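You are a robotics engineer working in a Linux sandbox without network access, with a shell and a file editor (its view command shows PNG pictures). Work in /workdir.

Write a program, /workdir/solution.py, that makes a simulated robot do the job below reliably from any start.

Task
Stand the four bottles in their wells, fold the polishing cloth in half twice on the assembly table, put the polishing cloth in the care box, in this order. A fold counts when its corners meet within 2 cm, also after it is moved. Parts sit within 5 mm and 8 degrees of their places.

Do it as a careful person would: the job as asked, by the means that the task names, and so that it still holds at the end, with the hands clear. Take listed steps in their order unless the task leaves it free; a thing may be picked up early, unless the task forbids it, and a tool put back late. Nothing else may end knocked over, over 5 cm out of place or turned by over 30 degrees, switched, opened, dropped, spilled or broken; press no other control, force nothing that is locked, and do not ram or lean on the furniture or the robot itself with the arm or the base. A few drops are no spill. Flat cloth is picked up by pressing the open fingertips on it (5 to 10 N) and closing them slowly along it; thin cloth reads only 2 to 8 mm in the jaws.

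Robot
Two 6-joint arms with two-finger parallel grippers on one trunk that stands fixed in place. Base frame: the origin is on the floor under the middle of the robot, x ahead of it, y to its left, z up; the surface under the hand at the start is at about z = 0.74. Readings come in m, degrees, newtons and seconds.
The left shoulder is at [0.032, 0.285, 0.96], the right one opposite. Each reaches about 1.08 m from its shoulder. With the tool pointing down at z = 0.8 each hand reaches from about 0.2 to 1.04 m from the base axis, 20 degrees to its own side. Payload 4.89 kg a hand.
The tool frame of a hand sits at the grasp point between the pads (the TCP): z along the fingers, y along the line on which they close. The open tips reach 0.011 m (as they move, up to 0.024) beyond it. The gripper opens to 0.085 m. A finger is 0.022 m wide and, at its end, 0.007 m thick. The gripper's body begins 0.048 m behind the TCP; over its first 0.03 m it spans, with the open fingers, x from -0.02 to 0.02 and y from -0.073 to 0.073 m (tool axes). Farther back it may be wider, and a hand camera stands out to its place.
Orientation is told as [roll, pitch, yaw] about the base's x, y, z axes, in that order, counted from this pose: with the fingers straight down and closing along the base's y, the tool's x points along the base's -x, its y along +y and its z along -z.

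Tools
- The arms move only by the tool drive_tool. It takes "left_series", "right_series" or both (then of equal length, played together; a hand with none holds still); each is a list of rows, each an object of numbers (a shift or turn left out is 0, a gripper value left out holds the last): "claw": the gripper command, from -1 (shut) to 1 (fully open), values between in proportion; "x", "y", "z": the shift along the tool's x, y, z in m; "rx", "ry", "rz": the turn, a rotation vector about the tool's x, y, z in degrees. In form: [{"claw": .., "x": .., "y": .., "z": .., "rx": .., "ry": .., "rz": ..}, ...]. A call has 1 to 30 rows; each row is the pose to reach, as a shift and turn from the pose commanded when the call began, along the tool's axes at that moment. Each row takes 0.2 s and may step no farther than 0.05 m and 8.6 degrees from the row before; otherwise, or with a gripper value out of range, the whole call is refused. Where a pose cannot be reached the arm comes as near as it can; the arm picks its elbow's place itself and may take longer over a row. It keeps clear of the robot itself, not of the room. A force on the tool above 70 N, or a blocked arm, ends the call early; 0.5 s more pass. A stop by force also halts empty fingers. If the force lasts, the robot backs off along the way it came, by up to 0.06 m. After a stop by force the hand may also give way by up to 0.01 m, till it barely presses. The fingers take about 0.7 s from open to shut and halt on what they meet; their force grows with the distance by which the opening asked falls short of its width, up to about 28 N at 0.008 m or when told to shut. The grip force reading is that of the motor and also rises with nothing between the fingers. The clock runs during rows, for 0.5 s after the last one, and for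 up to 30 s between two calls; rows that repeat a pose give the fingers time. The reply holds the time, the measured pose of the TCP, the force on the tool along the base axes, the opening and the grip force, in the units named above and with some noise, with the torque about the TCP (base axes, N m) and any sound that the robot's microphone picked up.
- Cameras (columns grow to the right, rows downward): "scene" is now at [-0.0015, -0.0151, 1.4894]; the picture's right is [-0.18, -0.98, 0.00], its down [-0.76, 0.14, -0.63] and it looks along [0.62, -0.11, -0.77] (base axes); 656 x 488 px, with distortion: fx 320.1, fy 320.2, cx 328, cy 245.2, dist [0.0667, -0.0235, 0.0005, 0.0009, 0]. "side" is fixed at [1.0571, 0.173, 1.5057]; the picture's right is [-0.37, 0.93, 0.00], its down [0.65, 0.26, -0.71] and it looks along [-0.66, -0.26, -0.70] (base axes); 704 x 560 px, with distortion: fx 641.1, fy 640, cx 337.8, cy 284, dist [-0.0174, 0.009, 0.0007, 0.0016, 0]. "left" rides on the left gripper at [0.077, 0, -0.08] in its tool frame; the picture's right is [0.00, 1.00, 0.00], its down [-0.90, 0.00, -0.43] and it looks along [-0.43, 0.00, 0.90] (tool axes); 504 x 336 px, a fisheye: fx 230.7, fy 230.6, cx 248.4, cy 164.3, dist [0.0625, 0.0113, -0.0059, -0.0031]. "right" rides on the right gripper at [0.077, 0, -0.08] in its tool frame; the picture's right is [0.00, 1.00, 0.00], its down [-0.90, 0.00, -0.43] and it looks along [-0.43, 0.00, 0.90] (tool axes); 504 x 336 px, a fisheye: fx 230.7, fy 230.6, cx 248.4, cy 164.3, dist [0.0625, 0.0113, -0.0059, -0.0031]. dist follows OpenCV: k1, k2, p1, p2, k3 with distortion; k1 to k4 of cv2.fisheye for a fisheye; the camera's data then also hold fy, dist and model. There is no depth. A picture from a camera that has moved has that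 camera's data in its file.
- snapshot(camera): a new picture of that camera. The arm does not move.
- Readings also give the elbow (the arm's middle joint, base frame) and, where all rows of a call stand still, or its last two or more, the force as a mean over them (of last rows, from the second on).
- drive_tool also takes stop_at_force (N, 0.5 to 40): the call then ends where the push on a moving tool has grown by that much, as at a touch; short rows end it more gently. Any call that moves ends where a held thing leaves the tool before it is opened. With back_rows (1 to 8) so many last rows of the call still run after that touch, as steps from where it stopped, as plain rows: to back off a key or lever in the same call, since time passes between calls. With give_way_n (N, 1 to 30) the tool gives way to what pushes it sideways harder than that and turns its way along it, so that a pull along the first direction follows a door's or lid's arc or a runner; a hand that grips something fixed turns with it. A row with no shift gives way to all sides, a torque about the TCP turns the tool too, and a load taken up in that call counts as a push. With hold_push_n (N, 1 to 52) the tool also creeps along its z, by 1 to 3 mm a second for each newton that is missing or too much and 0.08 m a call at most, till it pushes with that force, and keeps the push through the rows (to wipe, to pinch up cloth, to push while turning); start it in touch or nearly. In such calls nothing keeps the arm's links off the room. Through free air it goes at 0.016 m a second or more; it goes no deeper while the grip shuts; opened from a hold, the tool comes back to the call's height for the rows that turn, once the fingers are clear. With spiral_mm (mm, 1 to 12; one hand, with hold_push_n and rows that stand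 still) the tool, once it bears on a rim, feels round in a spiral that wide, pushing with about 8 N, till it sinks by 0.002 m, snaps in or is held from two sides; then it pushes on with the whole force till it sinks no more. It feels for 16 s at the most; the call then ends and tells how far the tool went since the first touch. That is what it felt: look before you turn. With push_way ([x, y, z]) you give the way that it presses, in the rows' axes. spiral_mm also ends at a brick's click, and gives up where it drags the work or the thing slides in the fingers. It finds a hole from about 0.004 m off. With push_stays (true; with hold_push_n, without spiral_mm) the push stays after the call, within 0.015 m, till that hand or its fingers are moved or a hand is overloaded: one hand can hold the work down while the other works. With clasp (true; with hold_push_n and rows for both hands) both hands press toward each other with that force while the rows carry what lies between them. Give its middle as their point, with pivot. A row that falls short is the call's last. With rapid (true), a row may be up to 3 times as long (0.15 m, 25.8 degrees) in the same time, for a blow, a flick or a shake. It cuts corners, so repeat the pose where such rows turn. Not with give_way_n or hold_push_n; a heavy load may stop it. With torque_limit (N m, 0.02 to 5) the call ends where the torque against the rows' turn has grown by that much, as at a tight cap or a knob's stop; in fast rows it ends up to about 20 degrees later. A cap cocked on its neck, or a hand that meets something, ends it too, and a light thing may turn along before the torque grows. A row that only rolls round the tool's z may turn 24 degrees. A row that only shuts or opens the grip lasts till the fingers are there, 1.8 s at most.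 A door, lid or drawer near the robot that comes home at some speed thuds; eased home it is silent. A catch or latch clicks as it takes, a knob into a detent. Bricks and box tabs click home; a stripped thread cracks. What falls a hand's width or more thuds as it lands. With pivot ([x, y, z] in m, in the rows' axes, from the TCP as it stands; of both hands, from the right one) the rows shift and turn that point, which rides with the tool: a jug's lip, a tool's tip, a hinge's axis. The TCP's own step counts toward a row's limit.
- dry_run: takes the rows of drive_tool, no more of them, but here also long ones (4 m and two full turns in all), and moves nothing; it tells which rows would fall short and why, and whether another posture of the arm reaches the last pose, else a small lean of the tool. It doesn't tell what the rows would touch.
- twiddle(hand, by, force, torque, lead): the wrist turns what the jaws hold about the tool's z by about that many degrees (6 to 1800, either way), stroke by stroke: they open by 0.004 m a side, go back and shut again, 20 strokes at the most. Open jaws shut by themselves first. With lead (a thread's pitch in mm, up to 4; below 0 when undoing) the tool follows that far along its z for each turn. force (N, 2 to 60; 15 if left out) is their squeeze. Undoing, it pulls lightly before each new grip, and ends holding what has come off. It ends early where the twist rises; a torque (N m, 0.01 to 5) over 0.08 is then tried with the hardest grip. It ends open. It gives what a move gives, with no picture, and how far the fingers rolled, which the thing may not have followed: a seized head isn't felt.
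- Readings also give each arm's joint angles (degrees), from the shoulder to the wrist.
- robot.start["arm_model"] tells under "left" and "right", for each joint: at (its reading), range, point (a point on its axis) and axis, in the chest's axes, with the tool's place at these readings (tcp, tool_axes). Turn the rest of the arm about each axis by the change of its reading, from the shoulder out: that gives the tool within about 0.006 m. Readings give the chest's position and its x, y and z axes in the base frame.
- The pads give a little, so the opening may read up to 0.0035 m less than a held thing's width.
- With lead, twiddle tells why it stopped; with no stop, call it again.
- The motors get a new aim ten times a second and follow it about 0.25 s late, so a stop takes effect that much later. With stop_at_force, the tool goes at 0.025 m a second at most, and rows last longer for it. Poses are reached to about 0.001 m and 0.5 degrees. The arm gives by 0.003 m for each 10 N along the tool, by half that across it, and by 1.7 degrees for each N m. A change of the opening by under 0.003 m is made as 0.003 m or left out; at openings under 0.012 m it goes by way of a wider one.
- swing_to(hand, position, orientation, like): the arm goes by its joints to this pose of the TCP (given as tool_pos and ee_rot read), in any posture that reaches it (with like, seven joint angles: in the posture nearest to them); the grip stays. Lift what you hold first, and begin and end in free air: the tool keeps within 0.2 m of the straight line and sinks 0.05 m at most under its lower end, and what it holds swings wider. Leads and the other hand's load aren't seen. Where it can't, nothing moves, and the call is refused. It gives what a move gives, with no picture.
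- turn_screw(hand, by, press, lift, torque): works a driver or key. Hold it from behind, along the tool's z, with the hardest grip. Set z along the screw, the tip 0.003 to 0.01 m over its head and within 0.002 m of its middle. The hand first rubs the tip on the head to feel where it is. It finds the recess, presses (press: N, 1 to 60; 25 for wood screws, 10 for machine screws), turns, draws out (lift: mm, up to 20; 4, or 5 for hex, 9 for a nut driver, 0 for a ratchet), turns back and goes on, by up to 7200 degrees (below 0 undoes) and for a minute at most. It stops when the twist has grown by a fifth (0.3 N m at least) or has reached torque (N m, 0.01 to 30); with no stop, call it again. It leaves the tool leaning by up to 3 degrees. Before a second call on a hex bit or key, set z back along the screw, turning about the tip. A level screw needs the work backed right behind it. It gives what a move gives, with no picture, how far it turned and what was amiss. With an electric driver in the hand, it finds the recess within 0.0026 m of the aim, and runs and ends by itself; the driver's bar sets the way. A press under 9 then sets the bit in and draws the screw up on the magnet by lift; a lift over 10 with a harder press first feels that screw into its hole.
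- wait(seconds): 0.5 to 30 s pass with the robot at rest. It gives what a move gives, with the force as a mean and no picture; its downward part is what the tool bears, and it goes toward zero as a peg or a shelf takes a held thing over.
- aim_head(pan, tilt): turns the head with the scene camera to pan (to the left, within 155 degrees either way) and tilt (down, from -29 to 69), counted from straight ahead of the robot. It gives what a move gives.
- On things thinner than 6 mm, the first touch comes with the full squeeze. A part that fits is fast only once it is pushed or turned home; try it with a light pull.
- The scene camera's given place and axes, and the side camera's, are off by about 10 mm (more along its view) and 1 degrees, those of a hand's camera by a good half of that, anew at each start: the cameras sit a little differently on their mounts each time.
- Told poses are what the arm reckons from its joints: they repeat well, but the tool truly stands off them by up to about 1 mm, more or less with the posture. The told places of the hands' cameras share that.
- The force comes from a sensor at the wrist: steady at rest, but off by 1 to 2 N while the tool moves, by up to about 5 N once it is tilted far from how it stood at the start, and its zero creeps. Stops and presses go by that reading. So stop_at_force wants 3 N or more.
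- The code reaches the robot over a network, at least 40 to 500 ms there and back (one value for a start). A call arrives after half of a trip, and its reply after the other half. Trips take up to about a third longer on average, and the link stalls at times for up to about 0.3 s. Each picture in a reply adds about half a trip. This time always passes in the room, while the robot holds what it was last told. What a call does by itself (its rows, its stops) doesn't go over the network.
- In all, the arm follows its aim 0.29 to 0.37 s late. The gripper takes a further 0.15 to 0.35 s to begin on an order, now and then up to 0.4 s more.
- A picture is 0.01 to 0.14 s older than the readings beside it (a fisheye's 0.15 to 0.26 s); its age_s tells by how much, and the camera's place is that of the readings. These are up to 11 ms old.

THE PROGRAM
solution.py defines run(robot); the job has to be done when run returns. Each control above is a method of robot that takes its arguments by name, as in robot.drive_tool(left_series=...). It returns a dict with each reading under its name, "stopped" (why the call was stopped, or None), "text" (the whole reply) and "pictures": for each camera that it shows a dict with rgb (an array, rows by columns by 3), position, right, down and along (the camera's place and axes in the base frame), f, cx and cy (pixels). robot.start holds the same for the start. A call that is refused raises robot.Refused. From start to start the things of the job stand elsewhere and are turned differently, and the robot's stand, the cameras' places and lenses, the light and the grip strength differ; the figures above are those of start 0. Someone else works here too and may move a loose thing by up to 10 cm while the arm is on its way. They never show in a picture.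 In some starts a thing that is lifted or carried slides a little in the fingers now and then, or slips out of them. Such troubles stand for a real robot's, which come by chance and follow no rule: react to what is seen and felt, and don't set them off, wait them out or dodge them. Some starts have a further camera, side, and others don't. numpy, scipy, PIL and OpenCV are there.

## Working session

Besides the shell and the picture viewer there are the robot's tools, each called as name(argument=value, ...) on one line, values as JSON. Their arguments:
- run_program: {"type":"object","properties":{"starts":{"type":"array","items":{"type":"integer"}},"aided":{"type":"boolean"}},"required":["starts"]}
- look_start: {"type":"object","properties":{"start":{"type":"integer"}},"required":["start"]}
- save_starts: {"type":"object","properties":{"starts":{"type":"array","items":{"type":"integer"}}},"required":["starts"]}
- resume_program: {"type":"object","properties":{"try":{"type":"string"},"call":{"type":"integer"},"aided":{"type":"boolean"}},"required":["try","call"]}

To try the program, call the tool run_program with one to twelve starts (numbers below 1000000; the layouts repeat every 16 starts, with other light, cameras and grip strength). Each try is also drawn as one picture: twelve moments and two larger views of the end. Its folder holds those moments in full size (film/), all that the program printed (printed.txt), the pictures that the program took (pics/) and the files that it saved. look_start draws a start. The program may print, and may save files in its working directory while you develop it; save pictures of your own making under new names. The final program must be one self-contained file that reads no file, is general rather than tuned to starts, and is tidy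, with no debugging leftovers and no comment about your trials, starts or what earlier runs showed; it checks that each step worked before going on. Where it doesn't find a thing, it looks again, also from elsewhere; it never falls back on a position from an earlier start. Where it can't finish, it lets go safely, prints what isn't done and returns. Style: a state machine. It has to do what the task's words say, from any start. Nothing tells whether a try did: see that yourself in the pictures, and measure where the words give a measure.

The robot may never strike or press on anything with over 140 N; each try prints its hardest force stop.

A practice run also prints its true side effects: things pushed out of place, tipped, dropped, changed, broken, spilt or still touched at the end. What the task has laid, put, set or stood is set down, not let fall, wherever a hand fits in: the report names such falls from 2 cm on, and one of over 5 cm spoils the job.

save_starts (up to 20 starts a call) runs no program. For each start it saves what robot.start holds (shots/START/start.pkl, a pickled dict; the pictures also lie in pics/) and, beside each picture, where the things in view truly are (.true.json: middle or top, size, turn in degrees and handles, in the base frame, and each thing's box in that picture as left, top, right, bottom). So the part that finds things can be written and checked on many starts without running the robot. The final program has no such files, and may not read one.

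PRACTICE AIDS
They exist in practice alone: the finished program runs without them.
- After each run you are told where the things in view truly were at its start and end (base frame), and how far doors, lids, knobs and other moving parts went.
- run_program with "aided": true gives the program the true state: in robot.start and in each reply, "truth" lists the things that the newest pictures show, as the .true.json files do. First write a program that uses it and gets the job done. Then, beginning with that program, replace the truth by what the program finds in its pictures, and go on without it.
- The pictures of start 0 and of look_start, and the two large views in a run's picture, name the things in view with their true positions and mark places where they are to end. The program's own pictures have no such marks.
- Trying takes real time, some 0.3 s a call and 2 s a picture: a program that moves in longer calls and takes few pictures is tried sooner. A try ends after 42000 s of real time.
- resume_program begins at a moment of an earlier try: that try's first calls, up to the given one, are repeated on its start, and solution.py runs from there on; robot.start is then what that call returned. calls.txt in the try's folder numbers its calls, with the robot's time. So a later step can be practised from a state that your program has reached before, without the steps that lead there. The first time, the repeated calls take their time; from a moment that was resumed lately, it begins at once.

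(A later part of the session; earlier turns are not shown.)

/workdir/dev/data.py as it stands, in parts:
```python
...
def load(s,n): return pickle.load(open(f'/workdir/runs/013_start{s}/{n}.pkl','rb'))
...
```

View /workdir/start0/pics/000_scene.png

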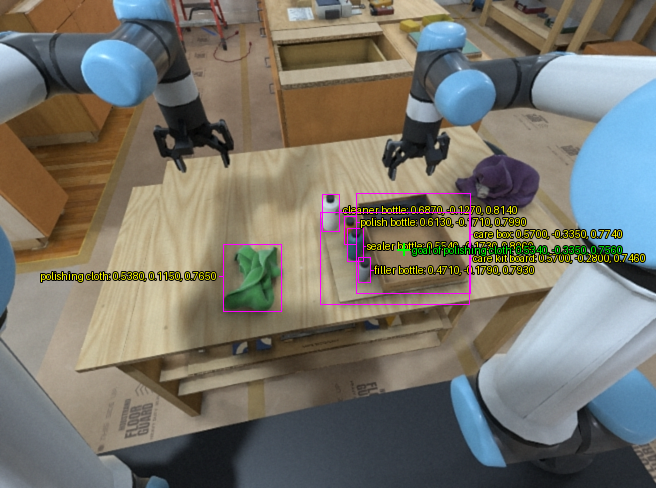

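```bash
cd /workdir; cat runs/014_start0/printed.txt | head -120; cat dev/t_held.py; cat dev/exp11.py; cat dev/base.py
```

```text
[    0 real, t   0.0, pic 0] calibrate 
[   25 real, t   6.8, pic 2] survey 
   box [ 0.6861 -0.3355  0.    ] 0.0011240518700802282 
   cleaner [ 0.6868 -0.1272  0.8137] t0 m0.63 
   sealer [ 0.5538 -0.1732  0.8057] t0 m0.64 
   polish [ 0.6127 -0.1714  0.7985] t0 m0.69 
   filler [ 0.4713 -0.1795  0.792 ] t0 m0.70
[   56 real, t  14.1, pic 5] choose_bottle 
    cleaner slant 0 merit 0.041 w 0.073 [ 0.6868 -0.1272  0.8377] [ 0.  0. 75.]
[   57 real, t  14.1, pic 5] take_bottle cleaner
     play right {'stop_at_force': 5} [ 0.6871 -0.1274  0.8377] F [-0.1  0.2  0.3] w 0.0732  
[  125 real, t  33.8, pic 6] check_hold cleaner
    held [-0.0008  0.      0.0869] [-0.0084  0.     -1.    ] m0.73 planned [0.    0.    0.086] w 0.0492 (array([ 0.0731,  0.5428, -0.9486]), 0, 0.8)
[  127 real, t  33.8, pic 7] insert_bottle cleaner
[  138 real, t  36.4, pic 7] check_hold cleaner
    held [-0.0008  0.      0.087 ] [-0.0049  0.     -1.    ] m0.84 planned [0.    0.    0.086] w 0.0492 (array([ 0.51  ,  0.232 , -1.5509]), 1, 0.0)
     play right {'stop_at_force': 5} [ 0.6863 -0.3143  0.8416] F [ 0.1  0.2 -2. ] w 0.0492 stopped in row 9 (right hand): the force on the tool changed 
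[  176 real, t  45.6, pic 9] check_well cleaner
     [ 0.6864 -0.313   0.7548] m0.92
[  181 real, t  46.8, pic 10] choose_bottle cleaner
    sealer slant 0 merit 0.040 w 0.064 [ 0.5538 -0.1732  0.8222] [ 0.  0. 45.]
[  182 real, t  46.8, pic 10] take_bottle sealer
     play right {'stop_at_force': 5} [ 0.5538 -0.1738  0.8222] F [ 0.   0.  -0.3] w 0.0633  
[  231 real, t  59.4, pic 11] check_hold sealer
    held [-0.0016  0.      0.0715] [-0.0016  0.     -1.    ] m0.75 planned [0.    0.    0.071] w 0.0405 (array([ 0.4618,  0.1239, -0.6713]), 0, 0.4)
[  234 real, t  59.4, pic 12] insert_bottle sealer
[  252 real, t  63.1, pic 12] check_hold sealer
    held [-0.0032  0.      0.0756] [ 0.0144  0.     -0.9999] m0.86 planned [0.    0.    0.071] w 0.0405 (array([ 0.273 ,  1.7712, -5.6922]), 0, 0.8)
     play right {'stop_at_force': 5} [ 0.6862 -0.2552  0.8522] F [ 0.   0.1 -1.6] w 0.0405 stopped in row 6 (right hand): the force on the tool changed 
     play right {'stop_at_force': 5} [ 0.6857 -0.2549  0.8276] F [-0.2  0.3 -1.2] w 0.0405  
[  299 real, t  75.7, pic 14] check_well sealer
     [ 0.6864 -0.2534  0.7528] m0.86
[  304 real, t  76.8, pic 15] choose_bottle sealer
    polish slant 0 merit 0.041 w 0.057 [ 0.6127 -0.1714  0.8095] [ 0.  0. 75.]
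[  304 real, t  76.8, pic 15] take_bottle polish
     play right {'stop_at_force': 5} [ 0.613  -0.1712  0.8105] F [ 0.2  0.4 -0.1] w 0.0564  
[  338 real, t  88.7, pic 16] check_hold polish
    held [-0.0025  0.      0.0631] [ 0.0188  0.     -0.9998] m0.85 planned [0.    0.    0.058] w 0.0333 (array([-0.0406,  1.4266, -5.6921]), 0, 1.1)
[  340 real, t  88.7, pic 17] insert_bottle polish
[  352 real, t  92.4, pic 17] check_hold polish
    held [-0.0006  0.      0.0592] [-0.0107  0.     -0.9999] m0.86 planned [0.    0.    0.058] w 0.0333 (array([ 0.6616,  1.2295, -0.8889]), 1, 1.5)
     play right {'stop_at_force': 5} [ 0.6864 -0.3726  0.8137] F [0.  0.4 0.3] w 0.0333 stopped in row 8 (right hand): the force on the tool changed 
[  400 real, t 102.2, pic 19] check_well polish
     [ 0.6866 -0.3716  0.7567] m0.58
[  405 real, t 103.4, pic 20] choose_bottle polish
    filler slant 0 merit 0.041 w 0.051 [ 0.4713 -0.1795  0.809 ] [ 0.  0. 75.]
[  405 real, t 103.4, pic 20] take_bottle filler
     play right {'stop_at_force': 5} [ 0.4708 -0.1787  0.8105] F [-0.2  0.1 -0.1] w 0.0503  
[  446 real, t 114.6, pic 21] check_hold filler
    held [0.0013 0.     0.0569] [ 0.0288  0.     -0.9996] m0.86 planned [0.    0.    0.058] w 0.0283 (array([-0.5648, -2.1735,  1.2375]), 0, 1.8)
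[  448 real, t 114.6, pic 22] insert_bottle filler
[  462 real, t 118.7, pic 22] check_hold filler
    held [0.0022 0.     0.0557] [ 0.045  0.    -0.999] m0.93 planned [0.    0.    0.058] w 0.0283 (array([ 0.7912, -3.1474,  3.0035]), 2, 1.1)
     play right {'stop_at_force': 5} [ 0.6851 -0.4178  0.8149] F [ 0.  -0.2  0.3] w 0.0283 stopped in row 8 (right hand): the force on the tool changed 
     play right {'stop_at_force': 5} [ 0.6852 -0.4177  0.8149] F [-0.2  0.1  0.7] w 0.0283 stopped in row 2 (right hand): the force on the tool changed 
     play right {'stop_at_force': 5} [ 0.6852 -0.4177  0.8149] F [0.  0.3 0.2] w 0.0283 stopped in row 2 (right hand): the force on the tool changed 
     play right {'stop_at_force': 5} [ 0.6852 -0.4177  0.8149] F [-0.4 -0.1  0.3] w 0.0283 stopped in row 2 (right hand): the force on the tool changed 
     play right {'stop_at_force': 5} [ 0.6853 -0.4175  0.8149] F [-0.2  0.2  0. ] w 0.0283 stopped in row 2 (right hand): the force on the tool changed 
     play right {'stop_at_force': 5} [ 0.6853 -0.4176  0.8149] F [-0.1  0.2  0.6] w 0.0283 stopped in row 2 (right hand): the force on the tool changed 
trouble: the filler bottle does not go into its well
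[  594 real, t 144.2, pic 24] recover filler
[  598 real, t 145.3, pic 24] set_bottle_down filler
[  608 real, t 147.4, pic 24] check_hold filler
    held [0.0031 0.     0.0537] [-0.0478  0.     -0.9989] m0.85 planned [0.    0.    0.058] w 0.0283 (array([ 0.2102, -0.417 ,  4.9883]), 2, 5.3)
     play right {'stop_at_force': 3} [ 0.6998 -0.4988  0.7989] F [-0.3  0.6  0.8] w 0.0283 stopped in row 4 (right hand): the force on the tool changed 
[  628 real, t 154.1, pic 25] choose_bottle filler
    filler slant 0 merit 0.041 w 0.051 [ 0.7   -0.5    0.798] [ 0. -0. 45.]
[  628 real, t 154.1, pic 25] take_bottle filler
     play right {'stop_at_force': 5} [ 0.6986 -0.497   0.798 ] F [-0.2  0.5 -0.2] w 0.0503  
[  656 real, t 165.5, pic 26] check_hold filler
    held [0.0008 0.     0.0546] [ 0.0584  0.     -0.9983] m0.87 planned [-0.     0.     0.058] w 0.0289 (array([-2.3955, -3.1122,  3.5167]), 0, 3.5)
[  658 real, t 165.5, pic 27] insert_bottle filler
[  669 real, t 169.3, pic 27] check_hold filler
    held [0.0013 0.     0.054 ] [ 0.0635  0.     -0.998 ] m0.91 planned [-0.     0.     0.058] w 0.0289 (array([-0.7698, -4.2721,  4.489 ]), 3, 0.7)
     play right {'stop_at_force': 5} [ 0.6873 -0.4168  0.8147] F [0.  0.  0.8] w 0.0289 stopped in row 9 (right hand): the force on the tool changed 
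     play right {'stop_at_force': 5} [ 0.6868 -0.4165  0.8147] F [0.2 0.  0.6] w 0.0289 stopped in row 2 (right hand): the force on the tool changed 
     play right {'stop_at_force': 5} [ 0.6868 -0.4165  0.8147] F [0.3 0.2 0.7] w 0.0289 stopped in row 2 (right hand): the force on the tool changed 
     play right {'stop_at_force': 5} [ 0.6868 -0.4165  0.8147] F [-0.1  0.1  0.7] w 0.0289 stopped in row 2 (right hand): the force on the tool changed 
     play right {'stop_at_force': 5} [ 0.6868 -0.4164  0.8147] F [-0.1  0.2  0.5] w 0.0289 stopped in row 2 (right hand): the force on the tool changed 
     play right {'stop_at_force': 5} [ 0.6868 -0.4164  0.8146] F [0.1 0.2 0.7] w 0.0289 stopped in row 2 (right hand): the force on the tool changed 
trouble: the filler bottle does not go into its well
[  772 real, t 195.0, pic 29] recover filler
[  775 real, t 196.0, pic 29] set_bottle_down filler
[  782 real, t 198.2, pic 29] check_hold filler
    held [0.003  0.     0.0506] [-0.0229  0.     -0.9997] m0.81 planned [-0.     0.     0.058] w 0.0289 (array([ 0.1443, -1.9433,  7.017 ]), 4, 5.0)
     play right {'stop_at_force': 3} [ 0.7004 -0.4985  0.7981] F [-0.4  0.3  0.4] w 0.0289 stopped in row 4 (right hand): the force on the tool changed 
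[  810 real, t 204.6, pic 30] choose_bottle filler
    filler slant 0 merit 0.041 w 0.051 [ 0.7   -0.5    0.798] [ 0. -0. 45.]
[  810 real, t 204.6, pic 30] take_bottle filler
     play right {'stop_at_force': 5} [ 0.6998 -0.4965  0.7978] F [-0.1  0.3 -0.4] w 0.0503  
[  842 real, t 215.7, pic 31] check_hold filler
    held [0.0008 0.     0.055 ] [ 0.0547  0.     -0.9985] m0.89 planned [-0.     0.     0.058] w 0.0283 (array([-2.4095, -2.8251,  2.5631]), 0, 3.0)
[  844 real, t 215.7, pic 32] insert_bottle filler
[  856 real, t 219.5, pic 32] check_hold filler
    held [0.0016 0.     0.0536] [ 0.0721  0.     -0.9974] m0.92 planned [-0.     0.     0.058] w 0.0283 (array([-0.3018, -5.1266,  4.3509]), 3, 1.0)
     play right {'stop_at_force': 5} [ 0.6874 -0.4141  0.8407] F [ 0.1  1.  -1.1] w 0.0283 stopped in row 3 (right hand): the force on the tool changed 
     play right {'hold_push_n': 9, 'spiral_mm': 5} [ 0.6915 -0.412   0.8138] F [-3.9  3.8  5.4] w 0.0283 the right hand fell short  -0.4531, 1.3179]
right joints allow a turn about the tool's z of: [270.0, -80.0]
the right tool went since the first touch: [0.0048, 0.0036, -0.0008]
chest position: [-0.0002, 0.0002, 0.9598]
chest axes: [[1.0, 0.0, 0.0002], [0.0, 1.0, -0.0002], [-0.0002, 0.0002, 1.0]]
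head pan, tilt: [-10.2, 50.7]
     play right {'stop_at_force': 5} [ 0.6915 -0.4129  0.8138] F [-0.2  1.   0.4] w 0.0283 stopped in row 2 (right hand): the force on the tool changed 
     play right {'stop_at_force': 5} [ 0.6913 -0.4131  0.8138] F [-0.1  0.4  0.6] w 0.0283 stopped in row 2 (right hand): the force on the tool changed 
     play right {'stop_at_force': 5} [ 0.6913 -0.4131  0.8138] F [-0.1  0.4  0.4] w 0.0283 stopped in row 2 (right hand): the force on the tool changed 
     play right {'stop_at_force': 5} [ 0.6914 -0.4131  0.8138] F [-0.1  0.5  0.5] w 0.0283 stopped in row 2 (right hand): the force on the tool changed 
     play right {'stop_at_force': 5} [ 0.6914 -0.4131  0.8138] F [-0.2  0.5  0.1] w 0.0283 stopped in row 2 (right hand): the force on the tool changed 
trouble: the filler bottle does not go into its well
[ 1078 real, t 261.9, pic 34] recover filler
[ 1084 real, t 263.0, pic 34] set_bottle_down filler
[ 1093 real, t 265.1, pic 34] check_hold filler
    held [0.0011 0.     0.0509] [-0.0523  0.     -0.9986] m0.78 planned [-0.     0.     0.058] w 0.0283 (array([0.4178, 0.6374, 6.5742]), 0, 7.4)
     play right {'stop_at_force': 3} [ 0.7004 -0.502   0.7991] F [ 0.2  0.5 -0.1] w 0.0283 stopped in row 4 (right hand): the force on the tool changed 
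[ 1121 real, t 271.6, pic 35] choose_bottle filler
    filler slant 0 merit 0.041 w 0.051 [ 0.7   -0.5    0.798] [ 0.  0. 45.]
[ 1121 real, t 271.6, pic 35] take_bottle filler
     play right {'stop_at_force': 5} [ 0.6994 -0.496   0.7979] F [ 0.   0.4 -0.3] w 0.0503  
[ 1163 real, t 282.2, pic 36] check_hold filler
    held [0.001  0.     0.0532] [ 0.0848  0.     -0.9964] m0.87 planned [0.    0.    0.058] w 0.0283 (array([-3.517 , -3.9583,  4.2864]), 0, 5.1)
[ 1166 real, t 282.2, pic 37] insert_bottle filler
import sys,time; sys.path.insert(0,'/workdir/dev')
from data import *
S=lib()
for run,ns,k in (('014_start0',(7,8),0),('014_start0',(12,13),1),('014_start0',(17,18),2),('014_start0',(22,23),3),('014_start1',(7,8),0),('014_start1',(12,13),2),('014_start1',(20,21,22),3)):
    K=S.KINDS[k]; g=S.Bottle(K,[0,0,max(K.height-0.038,0.058)],[0,0,-1]) if ns[0]!=20 else S.Bottle(K,[0.0314,0,0.0448],[-0.766,0,-0.643])
    for n in ns:
        sh,t,l=rshot(S,run,n,True); o=[]; t0=time.time()
        for gg in (g,g.moved(np.eye(3),g.axis*0.008),g.moved(S.turn([0,1,0],12),g.axis*0.003)):
            b=S.find_held(sh,gg); o.append('%s %.1f m%.2f'%(((b.foot-g.foot)[[0,2]]*1000).round(1),S.angle(b.axis,g.axis),b.match))
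        tt=tr(t,K.name); W=S.from_tool(S.find_held(sh,g),(np.array(l['right_tool_pos']),S.rpy(*l['right_ee_rot'])))
        print(run,n,K.name,' | '.join(o),((W.middle-tt['centre'])*1000).round(1),'%.1fs'%(time.time()-t0))
def edge(pt,d,cam,w,tilt,press=0.004,gap=0.005):
    t=np.radians(tilt); R=tool(d,cam,tilt)
    p=np.array(pt[:2])+np.array(d)*(gap-w/2*math.cos(t)+ext(w)*math.sin(t))
    z=0.74+ext(w)*math.cos(t)+(w/2+0.007)*math.sin(t)-press
    return p,z,R
def run(robot):
    b=Bot(robot); b.last=robot.wait(seconds=0.5); b.cmd={h:b.pose(h) for h in('left','right')}
    c=cc(b); lap(b,'begin')
    pL,z,RL=edge(c[2][:2]+[0,-0.055],[1,0],[0,1],0.036,6); pR,z,RR=edge(c[3][:2]+[0,0.04],[1,0],[0,-1],0.036,6)
    b.move(left=[([*pL,0.86],RL,claw(0.036)),([*pL,0.775],RL),([*pL,z],RL)],right=[([*pR,0.86],RR,claw(0.036)),([*pR,0.775],RR),([*pR,z],RR)]); lap(b,'down')
    b.snap('left','0_left'); b.snap('right','0_right')
    grip(b,['left','right'],0,n=1,dz=-0.001); lap(b,'shut'); c1=cc(b)
    oL=c[2][1]-pL[1]; oR=c[3][1]-pR[1]
    tL=c1[1][:2]+[0.028,-oL-0.008]; tR=c1[0][:2]+[0.028,-oR-0.008]
    def arc(p,t,H,ze,R): return [([*(p+(t-p)*s),z],R) for s,z in((0.06,0.80),(0.25,0.76+H*0.85),(0.5,0.76+H),(0.75,0.76+H*0.8),(0.93,0.80),(1,ze))]
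    b.move(left=arc(pL,tL,0.11,0.780,rpy(0,0,-90)),right=arc(pR,tR,0.11,0.780,rpy(0,0,90))); lap(b,'fold'); cc(b)
    b.snap('left','a_left'); b.snap('right','a_right')
    grip(b,['left','right'],0.06,n=1); lap(b,'open'); cc(b)
    b.move(left=up(b,'left',0.1),right=up(b,'right',0.1)); lap(b,'up'); c=cc(b)
    b.snap('left','b_left'); b.snap('right','b_right')
    A=(c[1]+c[2])[:2]/2; B=(c[0]+c[3])[:2]/2; d=unit(A-B); n=np.array([d[1],-d[0]])
    p,z,R=edge(c[1][:2]+0.075*n,d,[-1,0],0.048,8)
    b.move(left=[([*p,0.86],R,claw(0.048)),([*p,0.78],R),([*p,z],R)],right=[([0.5,-0.25,1.0],rpy(0,0,45))]*3); lap(b,'down')
    b.snap('left','c_left')
    grip(b,['left'],0,n=1,dz=-0.0015); lap(b,'shut'); c=cc(b)
    b.snap('left','d_left')
    B=c[0][:2]; t=B+0.028*d+0.075*n
    w=arc(p,t,0.11,0.788,tool(d,[-1,0],0))
    b.move(left=w); lap(b,'fold'); cc(b); b.snap('left','f_left')
    grip(b,['left'],0.07,n=1); lap(b,'open'); cc(b)
    b.move(left=up(b,'left',0.1)); lap(b,'up'); c=cc(b)
    b.snap('left','g_left'); b.snap('side','g_side')
import math, time, pickle
import numpy as np, cv2
from scipy.spatial.transform import Rotation as Rot
R0 = np.diag([-1.0, 1.0, -1.0])
def rpy(r=0,p=0,y=0): return Rot.from_euler('xyz',[r,p,y],degrees=True).as_matrix() @ R0
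def to_rpy(R): return Rot.from_matrix(R @ R0).as_euler('xyz',degrees=True)
class Bot:
    def __init__(s, robot):
        s.r=robot; s.last=robot.start; s.n=0; s.cmd={h:s.pose(h) for h in('left','right')}
    def pose(s,h):
        return np.array(s.last[h+'_tool_pos']), rpy(*s.last[h+'_ee_rot'])
    def rep(s,tag=''):
        L=s.last
        print(tag,'t',L['time_s'],L['stopped'],*[(L[h+'_tool_pos'],L[h+'_ee_rot'],L[h+'_force'],L[h+'_gripper_width'],L[h+'_grasp_force']) for h in('left','right')],sep=' ')
    def move(s, left=None, right=None, step=0.04, astep=8.0, hold=0, **kw):
        """each: list of (pos,R,claw) waypoints"""
        ways={h:w for h,w in (('left',left),('right',right)) if w is not None}
        ways={h:(w if isinstance(w,list) else [w]) for h,w in ways.items()}
        n=len(next(iter(ways.values())))
        cur={h:s.cmd[h] for h in ways}; path={h:[] for h in ways}
        base=dict(cur)
        for i in range(n):
            seg={}; k=1
            for h in ways:
                w=tuple(ways[h][i])+(None,None); p=cur[h][0] if w[0] is None else np.array(w[0],float); R=cur[h][1] if w[1] is None else w[1]
                rv=Rot.from_matrix(cur[h][1].T@R).as_rotvec()
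                k=max(k,math.ceil(np.linalg.norm(p-cur[h][0])/step),math.ceil(np.degrees(np.linalg.norm(rv))/astep))
                seg[h]=(p,R,rv,w[2])
            for h in ways:
                p,R,rv,c=seg[h]
                for j in range(1,k+1):
                    path[h].append((cur[h][0]+(p-cur[h][0])*j/k, cur[h][1]@Rot.from_rotvec(rv*j/k).as_matrix(), c))
                cur[h]=(p,R)
        for h in ways: path[h]+= [path[h][-1]]*hold
        N=len(next(iter(path.values())))
        for a in range(0,N,30):
            args={}
            for h in ways:
                p0,Rb=base[h]; rows=[]
                for p,R,c in path[h][a:a+30]:
                    d=Rb.T@(p-p0); rv=Rot.from_matrix(Rb.T@R).as_rotvec(degrees=True)
                    row=dict(zip(('x','y','z','rx','ry','rz'),map(float,[*d,*rv])))
                    if c is not None: row['claw']=float(c)
                    rows.append(row)
                base[h]=(p,R); args[h+'_series']=rows
            s.last=s.r.drive_tool(**args,**kw)
            for h in ways: s.cmd[h]=s.pose(h) if s.last['stopped'] else base[h]
            if s.last['stopped']: break
            for h in ways:
                if np.linalg.norm(s.pose(h)[0]-base[h][0])>0.012: raise RuntimeError('short '+h+str(base[h][0])+s.last['text'])
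        return s.last
    def snap(s,cam,name=None):
        r=s.r.snapshot(camera=cam); p=r['pictures'][cam]
        if name: pickle.dump((p,r.get('truth'),{k:v for k,v in s.last.items() if k not in('pictures','arm_model')}),open(name+'.pkl','wb')); cv2.imwrite(name+'.png',p['rgb'][...,::-1])
        return p,r.get('truth')
def claw(w): return max(-1,min(1,w/0.085*2-1))
def cloth(b,tag=''):
    for t in b.last.get('truth',[]):
        if t['name']=='polishing cloth':
            print(tag,'CLOTH',t['centre'],t['own_corners'],'open',t['lies_open'],'top',t['top_z']); return t
def pinch(b,h,xy,R,w=0.05,z0=0.80,force=7):
    b.move(**{h:([xy[0],xy[1],z0+0.05],R,claw(w))},hold=1)
    b.move(**{h:([xy[0],xy[1],0.775],R)})
    b.move(**{h:([xy[0],xy[1],0.745],R)},step=0.01,stop_at_force=4); b.rep('touch')
    rows=[{'claw':float(c)} for c in np.linspace(claw(w),-1,8)]+[{'claw':-1}]*2
    b.last=b.r.drive_tool(**{h+'_series':[{}]*3+rows},hold_push_n=force); b.rep('pinched')
T0=[time.time()]
def lap(b,tag):
    t=time.time(); L=b.last
    print('%s real %.0f t %.1f %s'%(tag,t-T0[0],L['time_s'],(L['stopped'] or '')[:70]),*['| %s f%s w%.4f'%(L[h+'_tool_pos'],L[h+'_force'],L[h+'_gripper_width']) for h in('left','right')]); T0[0]=t
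def grip(b,hands,w,n=3,dz=0):
    w0={h:b.last[h+'_gripper_width'] for h in hands}
    for k in range(3):
        a={h+'_series':[{'claw':claw(w0[h]+(w-w0[h])*(i+1)/n),'z':dz*(i+1)/n if k==0 else 0} for i in range(n)] for h in hands}
        b.last=b.r.drive_tool(**a)
        for h in hands: b.cmd[h]=b.pose(h) if b.last['stopped'] else (b.cmd[h][0]+b.cmd[h][1]@[0,0,dz if k==0 else 0],b.cmd[h][1])
        if not b.last['stopped']: break
        lap(b,'  grip stop'); n=1
def up(b,h,dz):
    p,R=b.cmd[h]; return (p+[0,0,dz],R)
def cc(b): return np.array(cloth(b)['own_corners'])

def unit(v): v=np.array(v,float); return v/np.linalg.norm(v)
def tool(close,cam,tilt=0):
    """vertical tool closing along close, camera on the cam side; tilt>0 lowers the finger on the +close side"""
    c=unit([close[0],close[1],0]); z=np.array([0,0,-1.]); x=np.cross(c,z)
    if x[:2]@np.array(cam[:2])<0: x=-x
    R=np.column_stack([x,np.cross(z,x),z])
    return Rot.from_rotvec(np.cross(c,z)*np.radians(tilt)).as_matrix()@R
def ext(w): return 0.024-0.057+math.sqrt(0.057**2-(w/2-0.006)**2)
```

```bash
cd /workdir; for r in 003_start0 004_start0 005_start0 006_start0 007_start0 008_start0 009_start0 010_start0 011_start0 012_start0; do echo $r: $(cd runs/$r; ls *.pkl 2>/dev/null | sed 's/.pkl//'); done; cat runs/012_start0/printed.txt; cat dev/mont.py; cat dev/exp4.py; cat dev/exp10.py; cat dev/exp12.py
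```

```text
003_start0: a_left b_left b_right b_scene b_side
004_start0: a_left a_right b_scene b_side c_scene c_side d_scene d_side e_left e_side
005_start0: d_scene d_side e_left e_side
006_start0: a_left a_right b_left b_right c_left c_right c_side d_left d_right d_side e_left e_right f_left f_right f_side
007_start0: a_left a_right b_left b_right c_left d_left e_left e_side f_left g_left g_side
008_start0: a_right b_right c_right c_side d_side e_right f_right f_side
009_start0: a_right b_right c_right c_side d_side e_right f_right f_side
010_start0: a_right b_right c_right c_side e_right f_right f_side
011_start0: a_right b_right c_right c_side d_side e_right f_right f_side
012_start0: 0_left 0_right a_left a_right b_left b_right c_left d_left f_left g_left g_side
 CLOTH [0.618, 0.135, 0.743] [[0.464, -0.036, 0.743], [0.453, 0.286, 0.743], [0.768, 0.293, 0.743], [0.771, -0.024, 0.743]] open 0.99 top 0.749
begin real 5 t 22.7  | [0.6211, 0.1322, 1.001] f[-0.3, 0.1, -0.7] w0.0395 | [0.6016, -0.2508, 0.9998] f[-0.1, 0.1, -0.2] w0.0401
down real 16 t 26.8  | [0.7587, 0.2376, 0.7644] f[-0.2, 0.1, 6.2] w0.0359 | [0.7617, 0.0165, 0.7651] f[-0.3, -0.5, 5.3] w0.0359
shut real 36 t 29.0  | [0.7579, 0.2376, 0.7663] f[-2.8, -0.2, 8.1] w0.0044 | [0.7608, 0.017, 0.7662] f[-2.2, 0.6, 6.9] w0.0065
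 CLOTH [0.628, 0.135, 0.744] [[0.47, -0.032, 0.743], [0.467, 0.289, 0.743], [0.773, 0.281, 0.751], [0.765, -0.021, 0.743]] open 0.94 top 0.758
fold real 44 t 32.1  | [0.4951, 0.2263, 0.7807] f[0.2, -1.1, 0.5] w0.0044 | [0.4982, 0.0009, 0.7817] f[-0.1, 1.4, 0.0] w0.0044
 CLOTH [0.542, 0.13, 0.748] [[0.467, -0.032, 0.743], [0.467, 0.289, 0.743], [0.473, 0.264, 0.769], [0.505, -0.035, 0.758]] open 0.48 top 0.773
open real 39 t 34.8  | [0.4953, 0.2264, 0.7808] f[0.2, -0.1, 0.1] w0.0600 | [0.4986, 0.0007, 0.7816] f[0.1, 0.0, 0.0] w0.0608
 CLOTH [0.539, 0.13, 0.747] [[0.467, -0.032, 0.743], [0.467, 0.289, 0.743], [0.46, 0.273, 0.752], [0.473, -0.036, 0.767]] open 0.51 top 0.769
up real 10 t 36.2  | [0.4956, 0.2264, 0.8809] f[0.3, 0.1, -0.9] w0.0600 | [0.4986, 0.0007, 0.8812] f[-0.2, 0.0, -0.1] w0.0608
 CLOTH [0.539, 0.13, 0.747] [[0.467, -0.032, 0.743], [0.467, 0.289, 0.743], [0.459, 0.273, 0.749], [0.465, -0.037, 0.756]] open 0.52 top 0.764
down real 20 t 40.6  | [0.5423, 0.2747, 0.7641] f[-2.6, 1.1, 8.5] w0.0492 | [0.5002, -0.2502, 1.0002] f[0.0, 0.1, -0.1] w0.0608
shut real 44 t 43.8  | [0.5435, 0.274, 0.7675] f[-0.6, -2.9, 11.1] w0.0097 | [0.5001, -0.2502, 1.0002] f[-0.1, 0.3, 0.0] w0.0608
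 CLOTH [0.54, 0.146, 0.748] [[0.467, -0.015, 0.743], [0.478, 0.307, 0.743], [0.472, 0.295, 0.776], [0.465, -0.02, 0.755]] open 0.49 top 0.776
fold real 45 t 47.1  | [0.5408, 0.0138, 0.788] f[0.4, 0.8, 1.0] w0.0076 | [0.5003, -0.2501, 1.0001] f[0.0, 0.1, 0.0] w0.0608
 CLOTH [0.54, 0.057, 0.756] [[0.466, -0.019, 0.743], [0.481, 0.054, 0.768], [0.465, 0.01, 0.801], [0.463, -0.024, 0.754]] open 0.26 top 0.801
open real 21 t 49.4  | [0.5408, 0.014, 0.7882] f[0.4, 0.4, 0.4] w0.0705 | [0.5003, -0.25, 1.0001] f[0.0, 0.2, -0.3] w0.0608
 CLOTH [0.54, 0.054, 0.754] [[0.466, -0.019, 0.743], [0.463, -0.014, 0.767], [0.458, -0.022, 0.754], [0.462, -0.024, 0.749]] open 0.27 top 0.784
up real 8 t 50.9  | [0.5411, 0.0141, 0.8882] f[0.2, -0.2, -0.4] w0.0705 | [0.5003, -0.25, 1.0001] f[0.0, 0.2, -0.1] w0.0608
 CLOTH [0.54, 0.054, 0.753] [[0.466, -0.019, 0.743], [0.463, -0.014, 0.767], [0.458, -0.022, 0.754], [0.462, -0.024, 0.749]] open 0.28 top 0.777
import sys, cv2, numpy as np, os
def mont(files,out,cols=2,w=800):
    ims=[]
    for f in files:
        im=cv2.imread(f) if isinstance(f,str) else f
        im=cv2.resize(im,(w,int(im.shape[0]*w/im.shape[1])),interpolation=cv2.INTER_CUBIC if w>im.shape[1] else cv2.INTER_AREA)
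        if isinstance(f,str): cv2.putText(im,os.path.basename(f)[:-4],(5,16),0,0.55,(0,0,255),2)
        ims.append(im)
    H=max(i.shape[0] for i in ims)
    ims=[cv2.copyMakeBorder(i,0,H-i.shape[0],0,0,cv2.BORDER_CONSTANT) for i in ims]
    while len(ims)%cols: ims.append(np.zeros_like(ims[0]))
    cv2.imwrite(out,np.vstack([np.hstack(ims[i:i+cols]) for i in range(0,len(ims),cols)]))
if __name__=='__main__':
    mont(sys.argv[3:],'/workdir/view/m.png',int(sys.argv[1]),int(sys.argv[2]))
def run(robot):
    b=Bot(robot)
    yl,yr=0.26,0.005
    b.move(left=[up(b,'left',0.1),([0.47,yl-0.02,1.09],rpy(0,0,-90))],right=[up(b,'right',0.1),([0.47,yr,1.09],rpy(0,0,90))]); lap(b,'lift'); cc(b)
    b.move(left=[([0.42,yl,1.055],),([0.44,yl,0.99],),([0.55,yl,0.88],),([0.68,yl,0.79],),([0.73,yl,0.772],)],right=[([0.42,yr,1.055],),([0.44,yr,0.99],),([0.55,yr,0.88],),([0.68,yr,0.79],),([0.73,yr,0.772],)]); lap(b,'lay'); cc(b)
    b.snap('scene','d_scene');b.snap('side','d_side')
    b.move(left=[([0.73,yl,0.773],None,claw(0.04)),up(b,'left',0.003),up(b,'left',0.004),up(b,'left',0.005),up(b,'left',0.08),([0.62,0.13,1.0],rpy(0,20,0))],right=[([0.73,yr,0.773],None,claw(0.04)),up(b,'right',0.003),up(b,'right',0.004),up(b,'right',0.005),up(b,'right',0.08),([0.6,-0.25,1.0],rpy(0,0,60))]); lap(b,'away'); cc(b)
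    b.snap('left','e_left');b.snap('side','e_side')
def run(robot):
    b=Bot(robot)
    lap(b,'begin')
    w=0.048; t=np.radians(13)
    d=np.array([-1,0.]); R=tool(d,[0,-1],13); p=np.array([0.466-0.005+w/2*math.cos(t)-ext(w)*math.sin(t),-0.024+0.05])
    z=0.74+ext(w)*math.cos(t)+(w/2+0.007)*math.sin(t)-0.004
    b.move(left=([0.5,0.35,0.98],rpy(0,0,0)),right=([0.5,-0.2,1.0],R,claw(w)))
    b.move(right=[([*p,0.95],R),([*p,0.79],R),([*p,z],R)]); lap(b,'down'); cc(b)
    b.snap('right','a_right')
    grip(b,['right'],0,n=1,dz=0); lap(b,'shut'); cc(b)
    b.snap('right','b_right')
    R=tool(d,[0,-1],0)
    b.move(right=[([p[0]+0.02,p[1],0.83],R),([p[0]+0.07,p[1],0.90],R),([p[0]+0.07,p[1],1.06],R)]); lap(b,'lift'); c=cc(b)
    b.snap('right','c_right'); b.snap('side','c_side')
    if c[0][2]<0.95: return
    y=-0.335-0.03
    b.move(right=[([0.59,y,1.06],),([0.59,y,0.92],)]); lap(b,'over'); cc(b); b.snap('side','d_side')
    b.move(right=[([0.575,y,0.88],),([0.53,y,0.835],),([0.49,y,0.81],),([0.485,y,0.796],)],step=0.025); lap(b,'lay'); cc(b); b.snap('right','e_right')
    grip(b,['right'],0.07,n=1); lap(b,'open'); cc(b)
    b.move(right=up(b,'right',0.1)); lap(b,'up'); c=cc(b)
    b.snap('right','f_right'); b.snap('side','f_side')
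def run(robot):
    b=Bot(robot)
    T={t['name']+('_top' if 'top' in t else ''):t for t in robot.start['truth']}
    box=np.array(T['care box']['centre']); cl=np.array(T['polishing cloth']['centre'])
    blk=box[:2]+[0.116,0]
    b.move(left=([0.60,0.20,1.08],rpy(0,20,0),1),right=([0.62,-0.25,1.08],rpy(0,20,0),1),hold=2,step=0.05)
    b.snap('left','a_left'); b.snap('right','a_right'); b.snap('scene','a_scene')
    b.move(left=([cl[0]+0.07,cl[1]+0.04,0.96],rpy(0,20,0)),right=([blk[0]+0.06,blk[1]-0.02,0.92],rpy(0,20,0)),hold=2,step=0.05)
    b.snap('left','b_left'); b.snap('right','b_right')
    b.move(left=([cl[0]-0.02,cl[1]+0.12,0.96],rpy(0,10,-90)),right=([blk[0]+0.02,blk[1]-0.03,0.86],rpy(0,0,0)),hold=2,step=0.05)
    b.snap('left','c_left'); b.snap('right','c_right')
    b.move(left=[([0.45,0.45,1.05],rpy(0,0,-45)),([0.4,0.5,1.05],rpy(0,0,0))],right=[([blk[0],blk[1]-0.02,0.93],rpy(0,0,45)),([blk[0],blk[1]+0.02,0.92],rpy(0,0,90))],hold=2,step=0.05)
    b.snap('right','d_right')
    b.move(right=[([blk[0],blk[1]+0.1,0.98],rpy(0,0,45)),([box[0]+0.08,box[1]+0.25,0.97],rpy(0,20,0))],hold=2,step=0.05)
    b.snap('right','e_right')
    b.move(right=([box[0]+0.0,box[1]+0.27,0.93],rpy(0,0,-70)),hold=2,step=0.05)
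    b.snap('right','f_right')
```

```bash
cd /workdir; cat runs/011_start0/printed.txt; cat runs/010_start0/printed.txt; cat runs/007_start0/printed.txt; python3 -c "
import pickle
p,t,l=pickle.load(open('runs/012_start0/'+sorted(__import__('os').listdir('runs/012_start0'))[0].split('.')[0]+'.pkl','rb'))
print([x for x in t if 'cloth' in x['name']])"
```

```text
begin real 1 t 52.2  | [0.5333, 0.025, 0.8848] f[0.6, 0.2, -0.6] w0.0705 | [0.5001, -0.2498, 1.0005] f[-0.1, 0.0, -0.1] w0.0600
down real 17 t 58.0  | [0.4994, 0.3496, 0.9803] f[0.4, 0.4, -0.2] w0.0705 | [0.4798, 0.0265, 0.767] f[-0.7, -1.6, 8.0] w0.0485
 CLOTH [0.544, 0.06, 0.753] [[0.466, -0.024, 0.743], [0.471, 0.0, 0.771], [0.468, -0.015, 0.759], [0.472, -0.021, 0.754]] open 0.26 top 0.782
shut real 40 t 60.6  | [0.4992, 0.3496, 0.9804] f[0.4, 0.1, -0.2] w0.0705 | [0.4823, 0.0273, 0.7706] f[3.2, 1.4, 14.3] w0.0177
 CLOTH [0.534, 0.059, 0.754] [[0.461, -0.015, 0.751], [0.49, 0.004, 0.788], [0.478, -0.007, 0.779], [0.471, -0.012, 0.771]] open 0.25 top 0.788
lift real 52 t 63.7  | [0.4994, 0.3496, 0.9803] f[0.6, 0.4, -0.1] w0.0705 | [0.5501, 0.0257, 1.0599] f[-0.3, 0.0, -0.6] w0.0163
 CLOTH [0.551, 0.046, 0.983] [[0.529, -0.02, 1.046], [0.557, 0.001, 1.075], [0.552, -0.009, 1.068], [0.544, -0.017, 1.062]] open 0.12 top 1.075
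over real 69 t 67.9  | [0.4994, 0.3497, 0.9803] f[0.2, 0.0, 0.1] w0.0705 | [0.5906, -0.365, 0.9195] f[0.1, 0.2, -0.5] w0.0163
 CLOTH [0.593, -0.345, 0.843] [[0.57, -0.41, 0.906], [0.598, -0.389, 0.934], [0.593, -0.399, 0.928], [0.585, -0.407, 0.922]] open 0.12 top 0.934
lay real 43 t 70.7  | [0.4993, 0.3497, 0.9803] f[0.4, 0.1, 0.1] w0.0705 | [0.4853, -0.3643, 0.7985] f[0.0, 1.7, 8.7] w0.0163
 CLOTH [0.533, -0.343, 0.773] [[0.462, -0.407, 0.786], [0.496, -0.388, 0.813], [0.49, -0.397, 0.808], [0.479, -0.404, 0.803]] open 0.23 top 0.813
open real 56 t 74.1  | [0.4994, 0.3496, 0.9803] f[0.4, 0.4, 0.1] w0.0705 | [0.4858, -0.3642, 0.8014] f[-0.2, 0.3, -0.2] w0.0709
 CLOTH [0.537, -0.343, 0.771] [[0.452, -0.415, 0.759], [0.462, -0.388, 0.791], [0.461, -0.405, 0.782], [0.455, -0.409, 0.776]] open 0.25 top 0.792
up real 13 t 75.6  | [0.4994, 0.3496, 0.9802] f[0.1, 0.0, 0.0] w0.0705 | [0.4851, -0.3653, 0.8956] f[-0.1, -0.1, -0.1] w0.0709
 CLOTH [0.537, -0.343, 0.771] [[0.452, -0.416, 0.759], [0.462, -0.389, 0.791], [0.46, -0.405, 0.782], [0.455, -0.409, 0.776]] open 0.26 top 0.792
begin real 2 t 52.2  | [0.5333, 0.025, 0.8848] f[0.6, 0.2, -0.6] w0.0705 | [0.5001, -0.2498, 1.0005] f[-0.1, 0.0, -0.1] w0.0600
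press real 19 t 55.8  | [0.4781, 0.0032, 0.773] f[-2.6, 1.0, 17.7] w0.0000 | [0.4997, -0.2499, 1.0006] f[0.0, 0.2, -0.3] w0.0600
 CLOTH [0.544, 0.06, 0.752] [[0.466, -0.024, 0.743], [0.467, -0.002, 0.748], [0.468, -0.016, 0.748], [0.472, -0.022, 0.746]] open 0.26 top 0.783
up real 12 t 57.0  | [0.4782, 0.0037, 0.8452] f[0.3, 0.2, -0.8] w0.0000 | [0.5001, -0.2498, 1.0005] f[-0.1, 0.1, -0.2] w0.0600
 CLOTH [0.544, 0.06, 0.753] [[0.466, -0.024, 0.743], [0.466, -0.003, 0.768], [0.468, -0.016, 0.757], [0.472, -0.022, 0.753]] open 0.26 top 0.783
down real 23 t 63.1  | [0.4994, 0.3495, 0.9807] f[0.8, 0.1, -0.4] w0.0000 | [0.5359, 0.051, 0.7649] f[-2.4, -1.2, 13.9] w0.0771
 CLOTH [0.544, 0.06, 0.752] [[0.466, -0.024, 0.743], [0.468, -0.003, 0.77], [0.469, -0.016, 0.758], [0.473, -0.022, 0.753]] open 0.26 top 0.781
shut real 58 t 66.2  | [0.4992, 0.3494, 0.9809] f[0.4, 0.1, -0.3] w0.0000 | [0.5368, 0.0512, 0.7759] f[-0.9, -1.6, 16.5] w0.0217
 CLOTH [0.545, 0.059, 0.756] [[0.47, 0.004, 0.743], [0.473, 0.013, 0.768], [0.471, 0.008, 0.755], [0.476, 0.004, 0.751]] open 0.2 top 0.788
lift real 48 t 68.5  | [0.4994, 0.3494, 0.9807] f[0.5, -0.1, 0.1] w0.0000 | [0.5352, 0.0499, 0.9902] f[0.1, 0.1, -0.7] w0.0181
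 CLOTH [0.541, 0.052, 0.95] [[0.459, 0.022, 0.94], [0.468, 0.014, 0.975], [0.471, 0.006, 0.96], [0.474, 0.012, 0.942]] open 0.13 top 1.002
lay real 95 t 73.2  | [0.4988, 0.3501, 0.9809] f[0.2, -0.3, -0.4] w0.0000 | [0.5261, -0.3459, 0.7988] f[-2.8, -0.5, 28.5] w0.0181
 CLOTH [0.533, -0.344, 0.776] [[0.454, -0.385, 0.761], [0.468, -0.389, 0.795], [0.47, -0.396, 0.782], [0.475, -0.398, 0.77]] open 0.16 top 0.812
open real 62 t 75.5  | [0.4993, 0.3498, 0.9807] f[0.3, -0.6, 0.0] w0.0000 | [0.5253, -0.3457, 0.7798] f[-0.6, 0.1, 7.1] w0.0781
 CLOTH [0.533, -0.346, 0.775] [[0.451, -0.383, 0.759], [0.467, -0.403, 0.796], [0.462, -0.406, 0.778], [0.465, -0.408, 0.767]] open 0.19 top 0.813
up real 26 t 77.0  | [0.4993, 0.3496, 0.9807] f[-0.3, -0.7, -0.1] w0.0000 | [0.5247, -0.3453, 0.8778] f[-0.1, 0.3, -0.2] w0.0749
 CLOTH [0.531, -0.345, 0.78] [[0.451, -0.383, 0.759], [0.454, -0.397, 0.789], [0.454, -0.401, 0.773], [0.459, -0.403, 0.763]] open 0.19 top 0.812
 CLOTH [0.618, 0.135, 0.743] [[0.464, -0.036, 0.743], [0.453, 0.286, 0.743], [0.768, 0.293, 0.743], [0.771, -0.024, 0.743]] open 0.99 top 0.749
down real 15 t 26.8  | [0.7546, 0.2708, 0.7649] f[0.0, 0.3, 7.1] w0.0401 | [0.7581, -0.0014, 0.7654] f[0.5, 0.4, 4.8] w0.0401
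shut real 17 t 28.6  | [0.7544, 0.2704, 0.7666] f[-2.1, 0.4, 9.5] w0.0047 | [0.7575, -0.0012, 0.7669] f[-0.5, 1.4, 6.0] w0.0051
 CLOTH [0.627, 0.136, 0.743] [[0.47, -0.032, 0.743], [0.467, 0.29, 0.743], [0.756, 0.293, 0.746], [0.758, -0.023, 0.745]] open 0.96 top 0.758
fold real 34 t 31.5  | [0.5014, 0.2686, 0.7783] f[0.5, -0.3, 0.4] w0.0044 | [0.5045, -0.0093, 0.7792] f[0.4, 0.8, 0.1] w0.0044
 CLOTH [0.546, 0.134, 0.747] [[0.465, -0.032, 0.743], [0.466, 0.29, 0.743], [0.503, 0.291, 0.758], [0.505, -0.031, 0.757]] open 0.52 top 0.771
open real 22 t 33.9  | [0.5017, 0.2686, 0.7784] f[0.6, 0.1, 0.1] w0.0600 | [0.5047, -0.0093, 0.7793] f[0.1, 0.3, -0.1] w0.0600
 CLOTH [0.544, 0.134, 0.747] [[0.466, -0.032, 0.743], [0.466, 0.29, 0.743], [0.475, 0.289, 0.766], [0.48, -0.028, 0.767]] open 0.52 top 0.767
up real 8 t 35.3  | [0.5011, 0.2687, 0.8785] f[0.8, 0.3, -0.4] w0.0600 | [0.5047, -0.0095, 0.8788] f[-0.1, -0.1, 0.0] w0.0600
 CLOTH [0.544, 0.134, 0.746] [[0.466, -0.032, 0.743], [0.466, 0.29, 0.743], [0.467, 0.29, 0.757], [0.474, -0.03, 0.758]] open 0.52 top 0.761
down real 14 t 39.9  | [0.5322, 0.2745, 0.765] f[-0.7, -0.5, 8.4] w0.0467 | [0.5001, -0.25, 1.0004] f[0.0, 0.4, -0.4] w0.0600
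shut real 42 t 43.2  | [0.533, 0.2731, 0.7682] f[0.1, -0.9, 11.5] w0.0084 | [0.4999, -0.25, 1.0004] f[-0.1, 0.3, -0.2] w0.0600
 CLOTH [0.543, 0.147, 0.747] [[0.465, -0.017, 0.743], [0.485, 0.303, 0.743], [0.478, 0.299, 0.768], [0.474, -0.015, 0.758]] open 0.49 top 0.769
half real 32 t 45.3  | [0.5328, 0.1487, 0.8701] f[0.3, 0.5, -0.7] w0.0076 | [0.5001, -0.25, 1.0003] f[-0.1, 0.0, -0.3] w0.0600
 CLOTH [0.543, 0.112, 0.774] [[0.465, -0.017, 0.743], [0.524, 0.194, 0.847], [0.479, 0.178, 0.863], [0.474, -0.015, 0.758]] open 0.32 top 0.867
fold real 34 t 47.8  | [0.5336, 0.0253, 0.7857] f[0.3, 1.7, 1.3] w0.0080 | [0.5, -0.25, 1.0004] f[-0.3, 0.1, 0.0] w0.0600
 CLOTH [0.544, 0.064, 0.755] [[0.466, -0.024, 0.743], [0.501, 0.062, 0.784], [0.477, 0.047, 0.788], [0.474, -0.022, 0.757]] open 0.26 top 0.806
open real 34 t 50.3  | [0.5332, 0.0248, 0.7853] f[0.6, 0.1, 0.4] w0.0705 | [0.5001, -0.2499, 1.0004] f[-0.5, 0.1, 0.0] w0.0600
 CLOTH [0.544, 0.061, 0.753] [[0.466, -0.024, 0.743], [0.468, 0.0, 0.77], [0.468, -0.016, 0.759], [0.472, -0.022, 0.754]] open 0.26 top 0.784
up real 4 t 51.8  | [0.5334, 0.0249, 0.8848] f[0.4, 0.0, -0.4] w0.0705 | [0.5001, -0.2499, 1.0003] f[-0.2, 0.1, -0.1] w0.0600
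 CLOTH [0.544, 0.061, 0.753] [[0.466, -0.024, 0.743], [0.468, 0.0, 0.77], [0.468, -0.016, 0.759], [0.472, -0.022, 0.754]] open 0.26 top 0.784
[{'name': 'polishing cloth', 'centre': [0.618, 0.135, 0.743], 'corners': [[0.768, 0.293, 0.743], [0.453, 0.286, 0.743], [0.464, -0.036, 0.743], [0.771, -0.024, 0.745]], 'top_z': 0.749, 'own_corners': [[0.464, -0.036, 0.743], [0.453, 0.286, 0.743], [0.768, 0.293, 0.743], [0.771, -0.024, 0.745]], 'lies_open': 0.99}]
```

```bash
cd /workdir/runs/012_start0; python3 ../../dev/mont.py 3 660 0_left.png 0_right.png a_left.png a_right.png b_left.png b_right.png c_left.png d_left.png f_left.png g_left.png g_side.png ../005_start0/e_left.png
```

```text
(no output)
```

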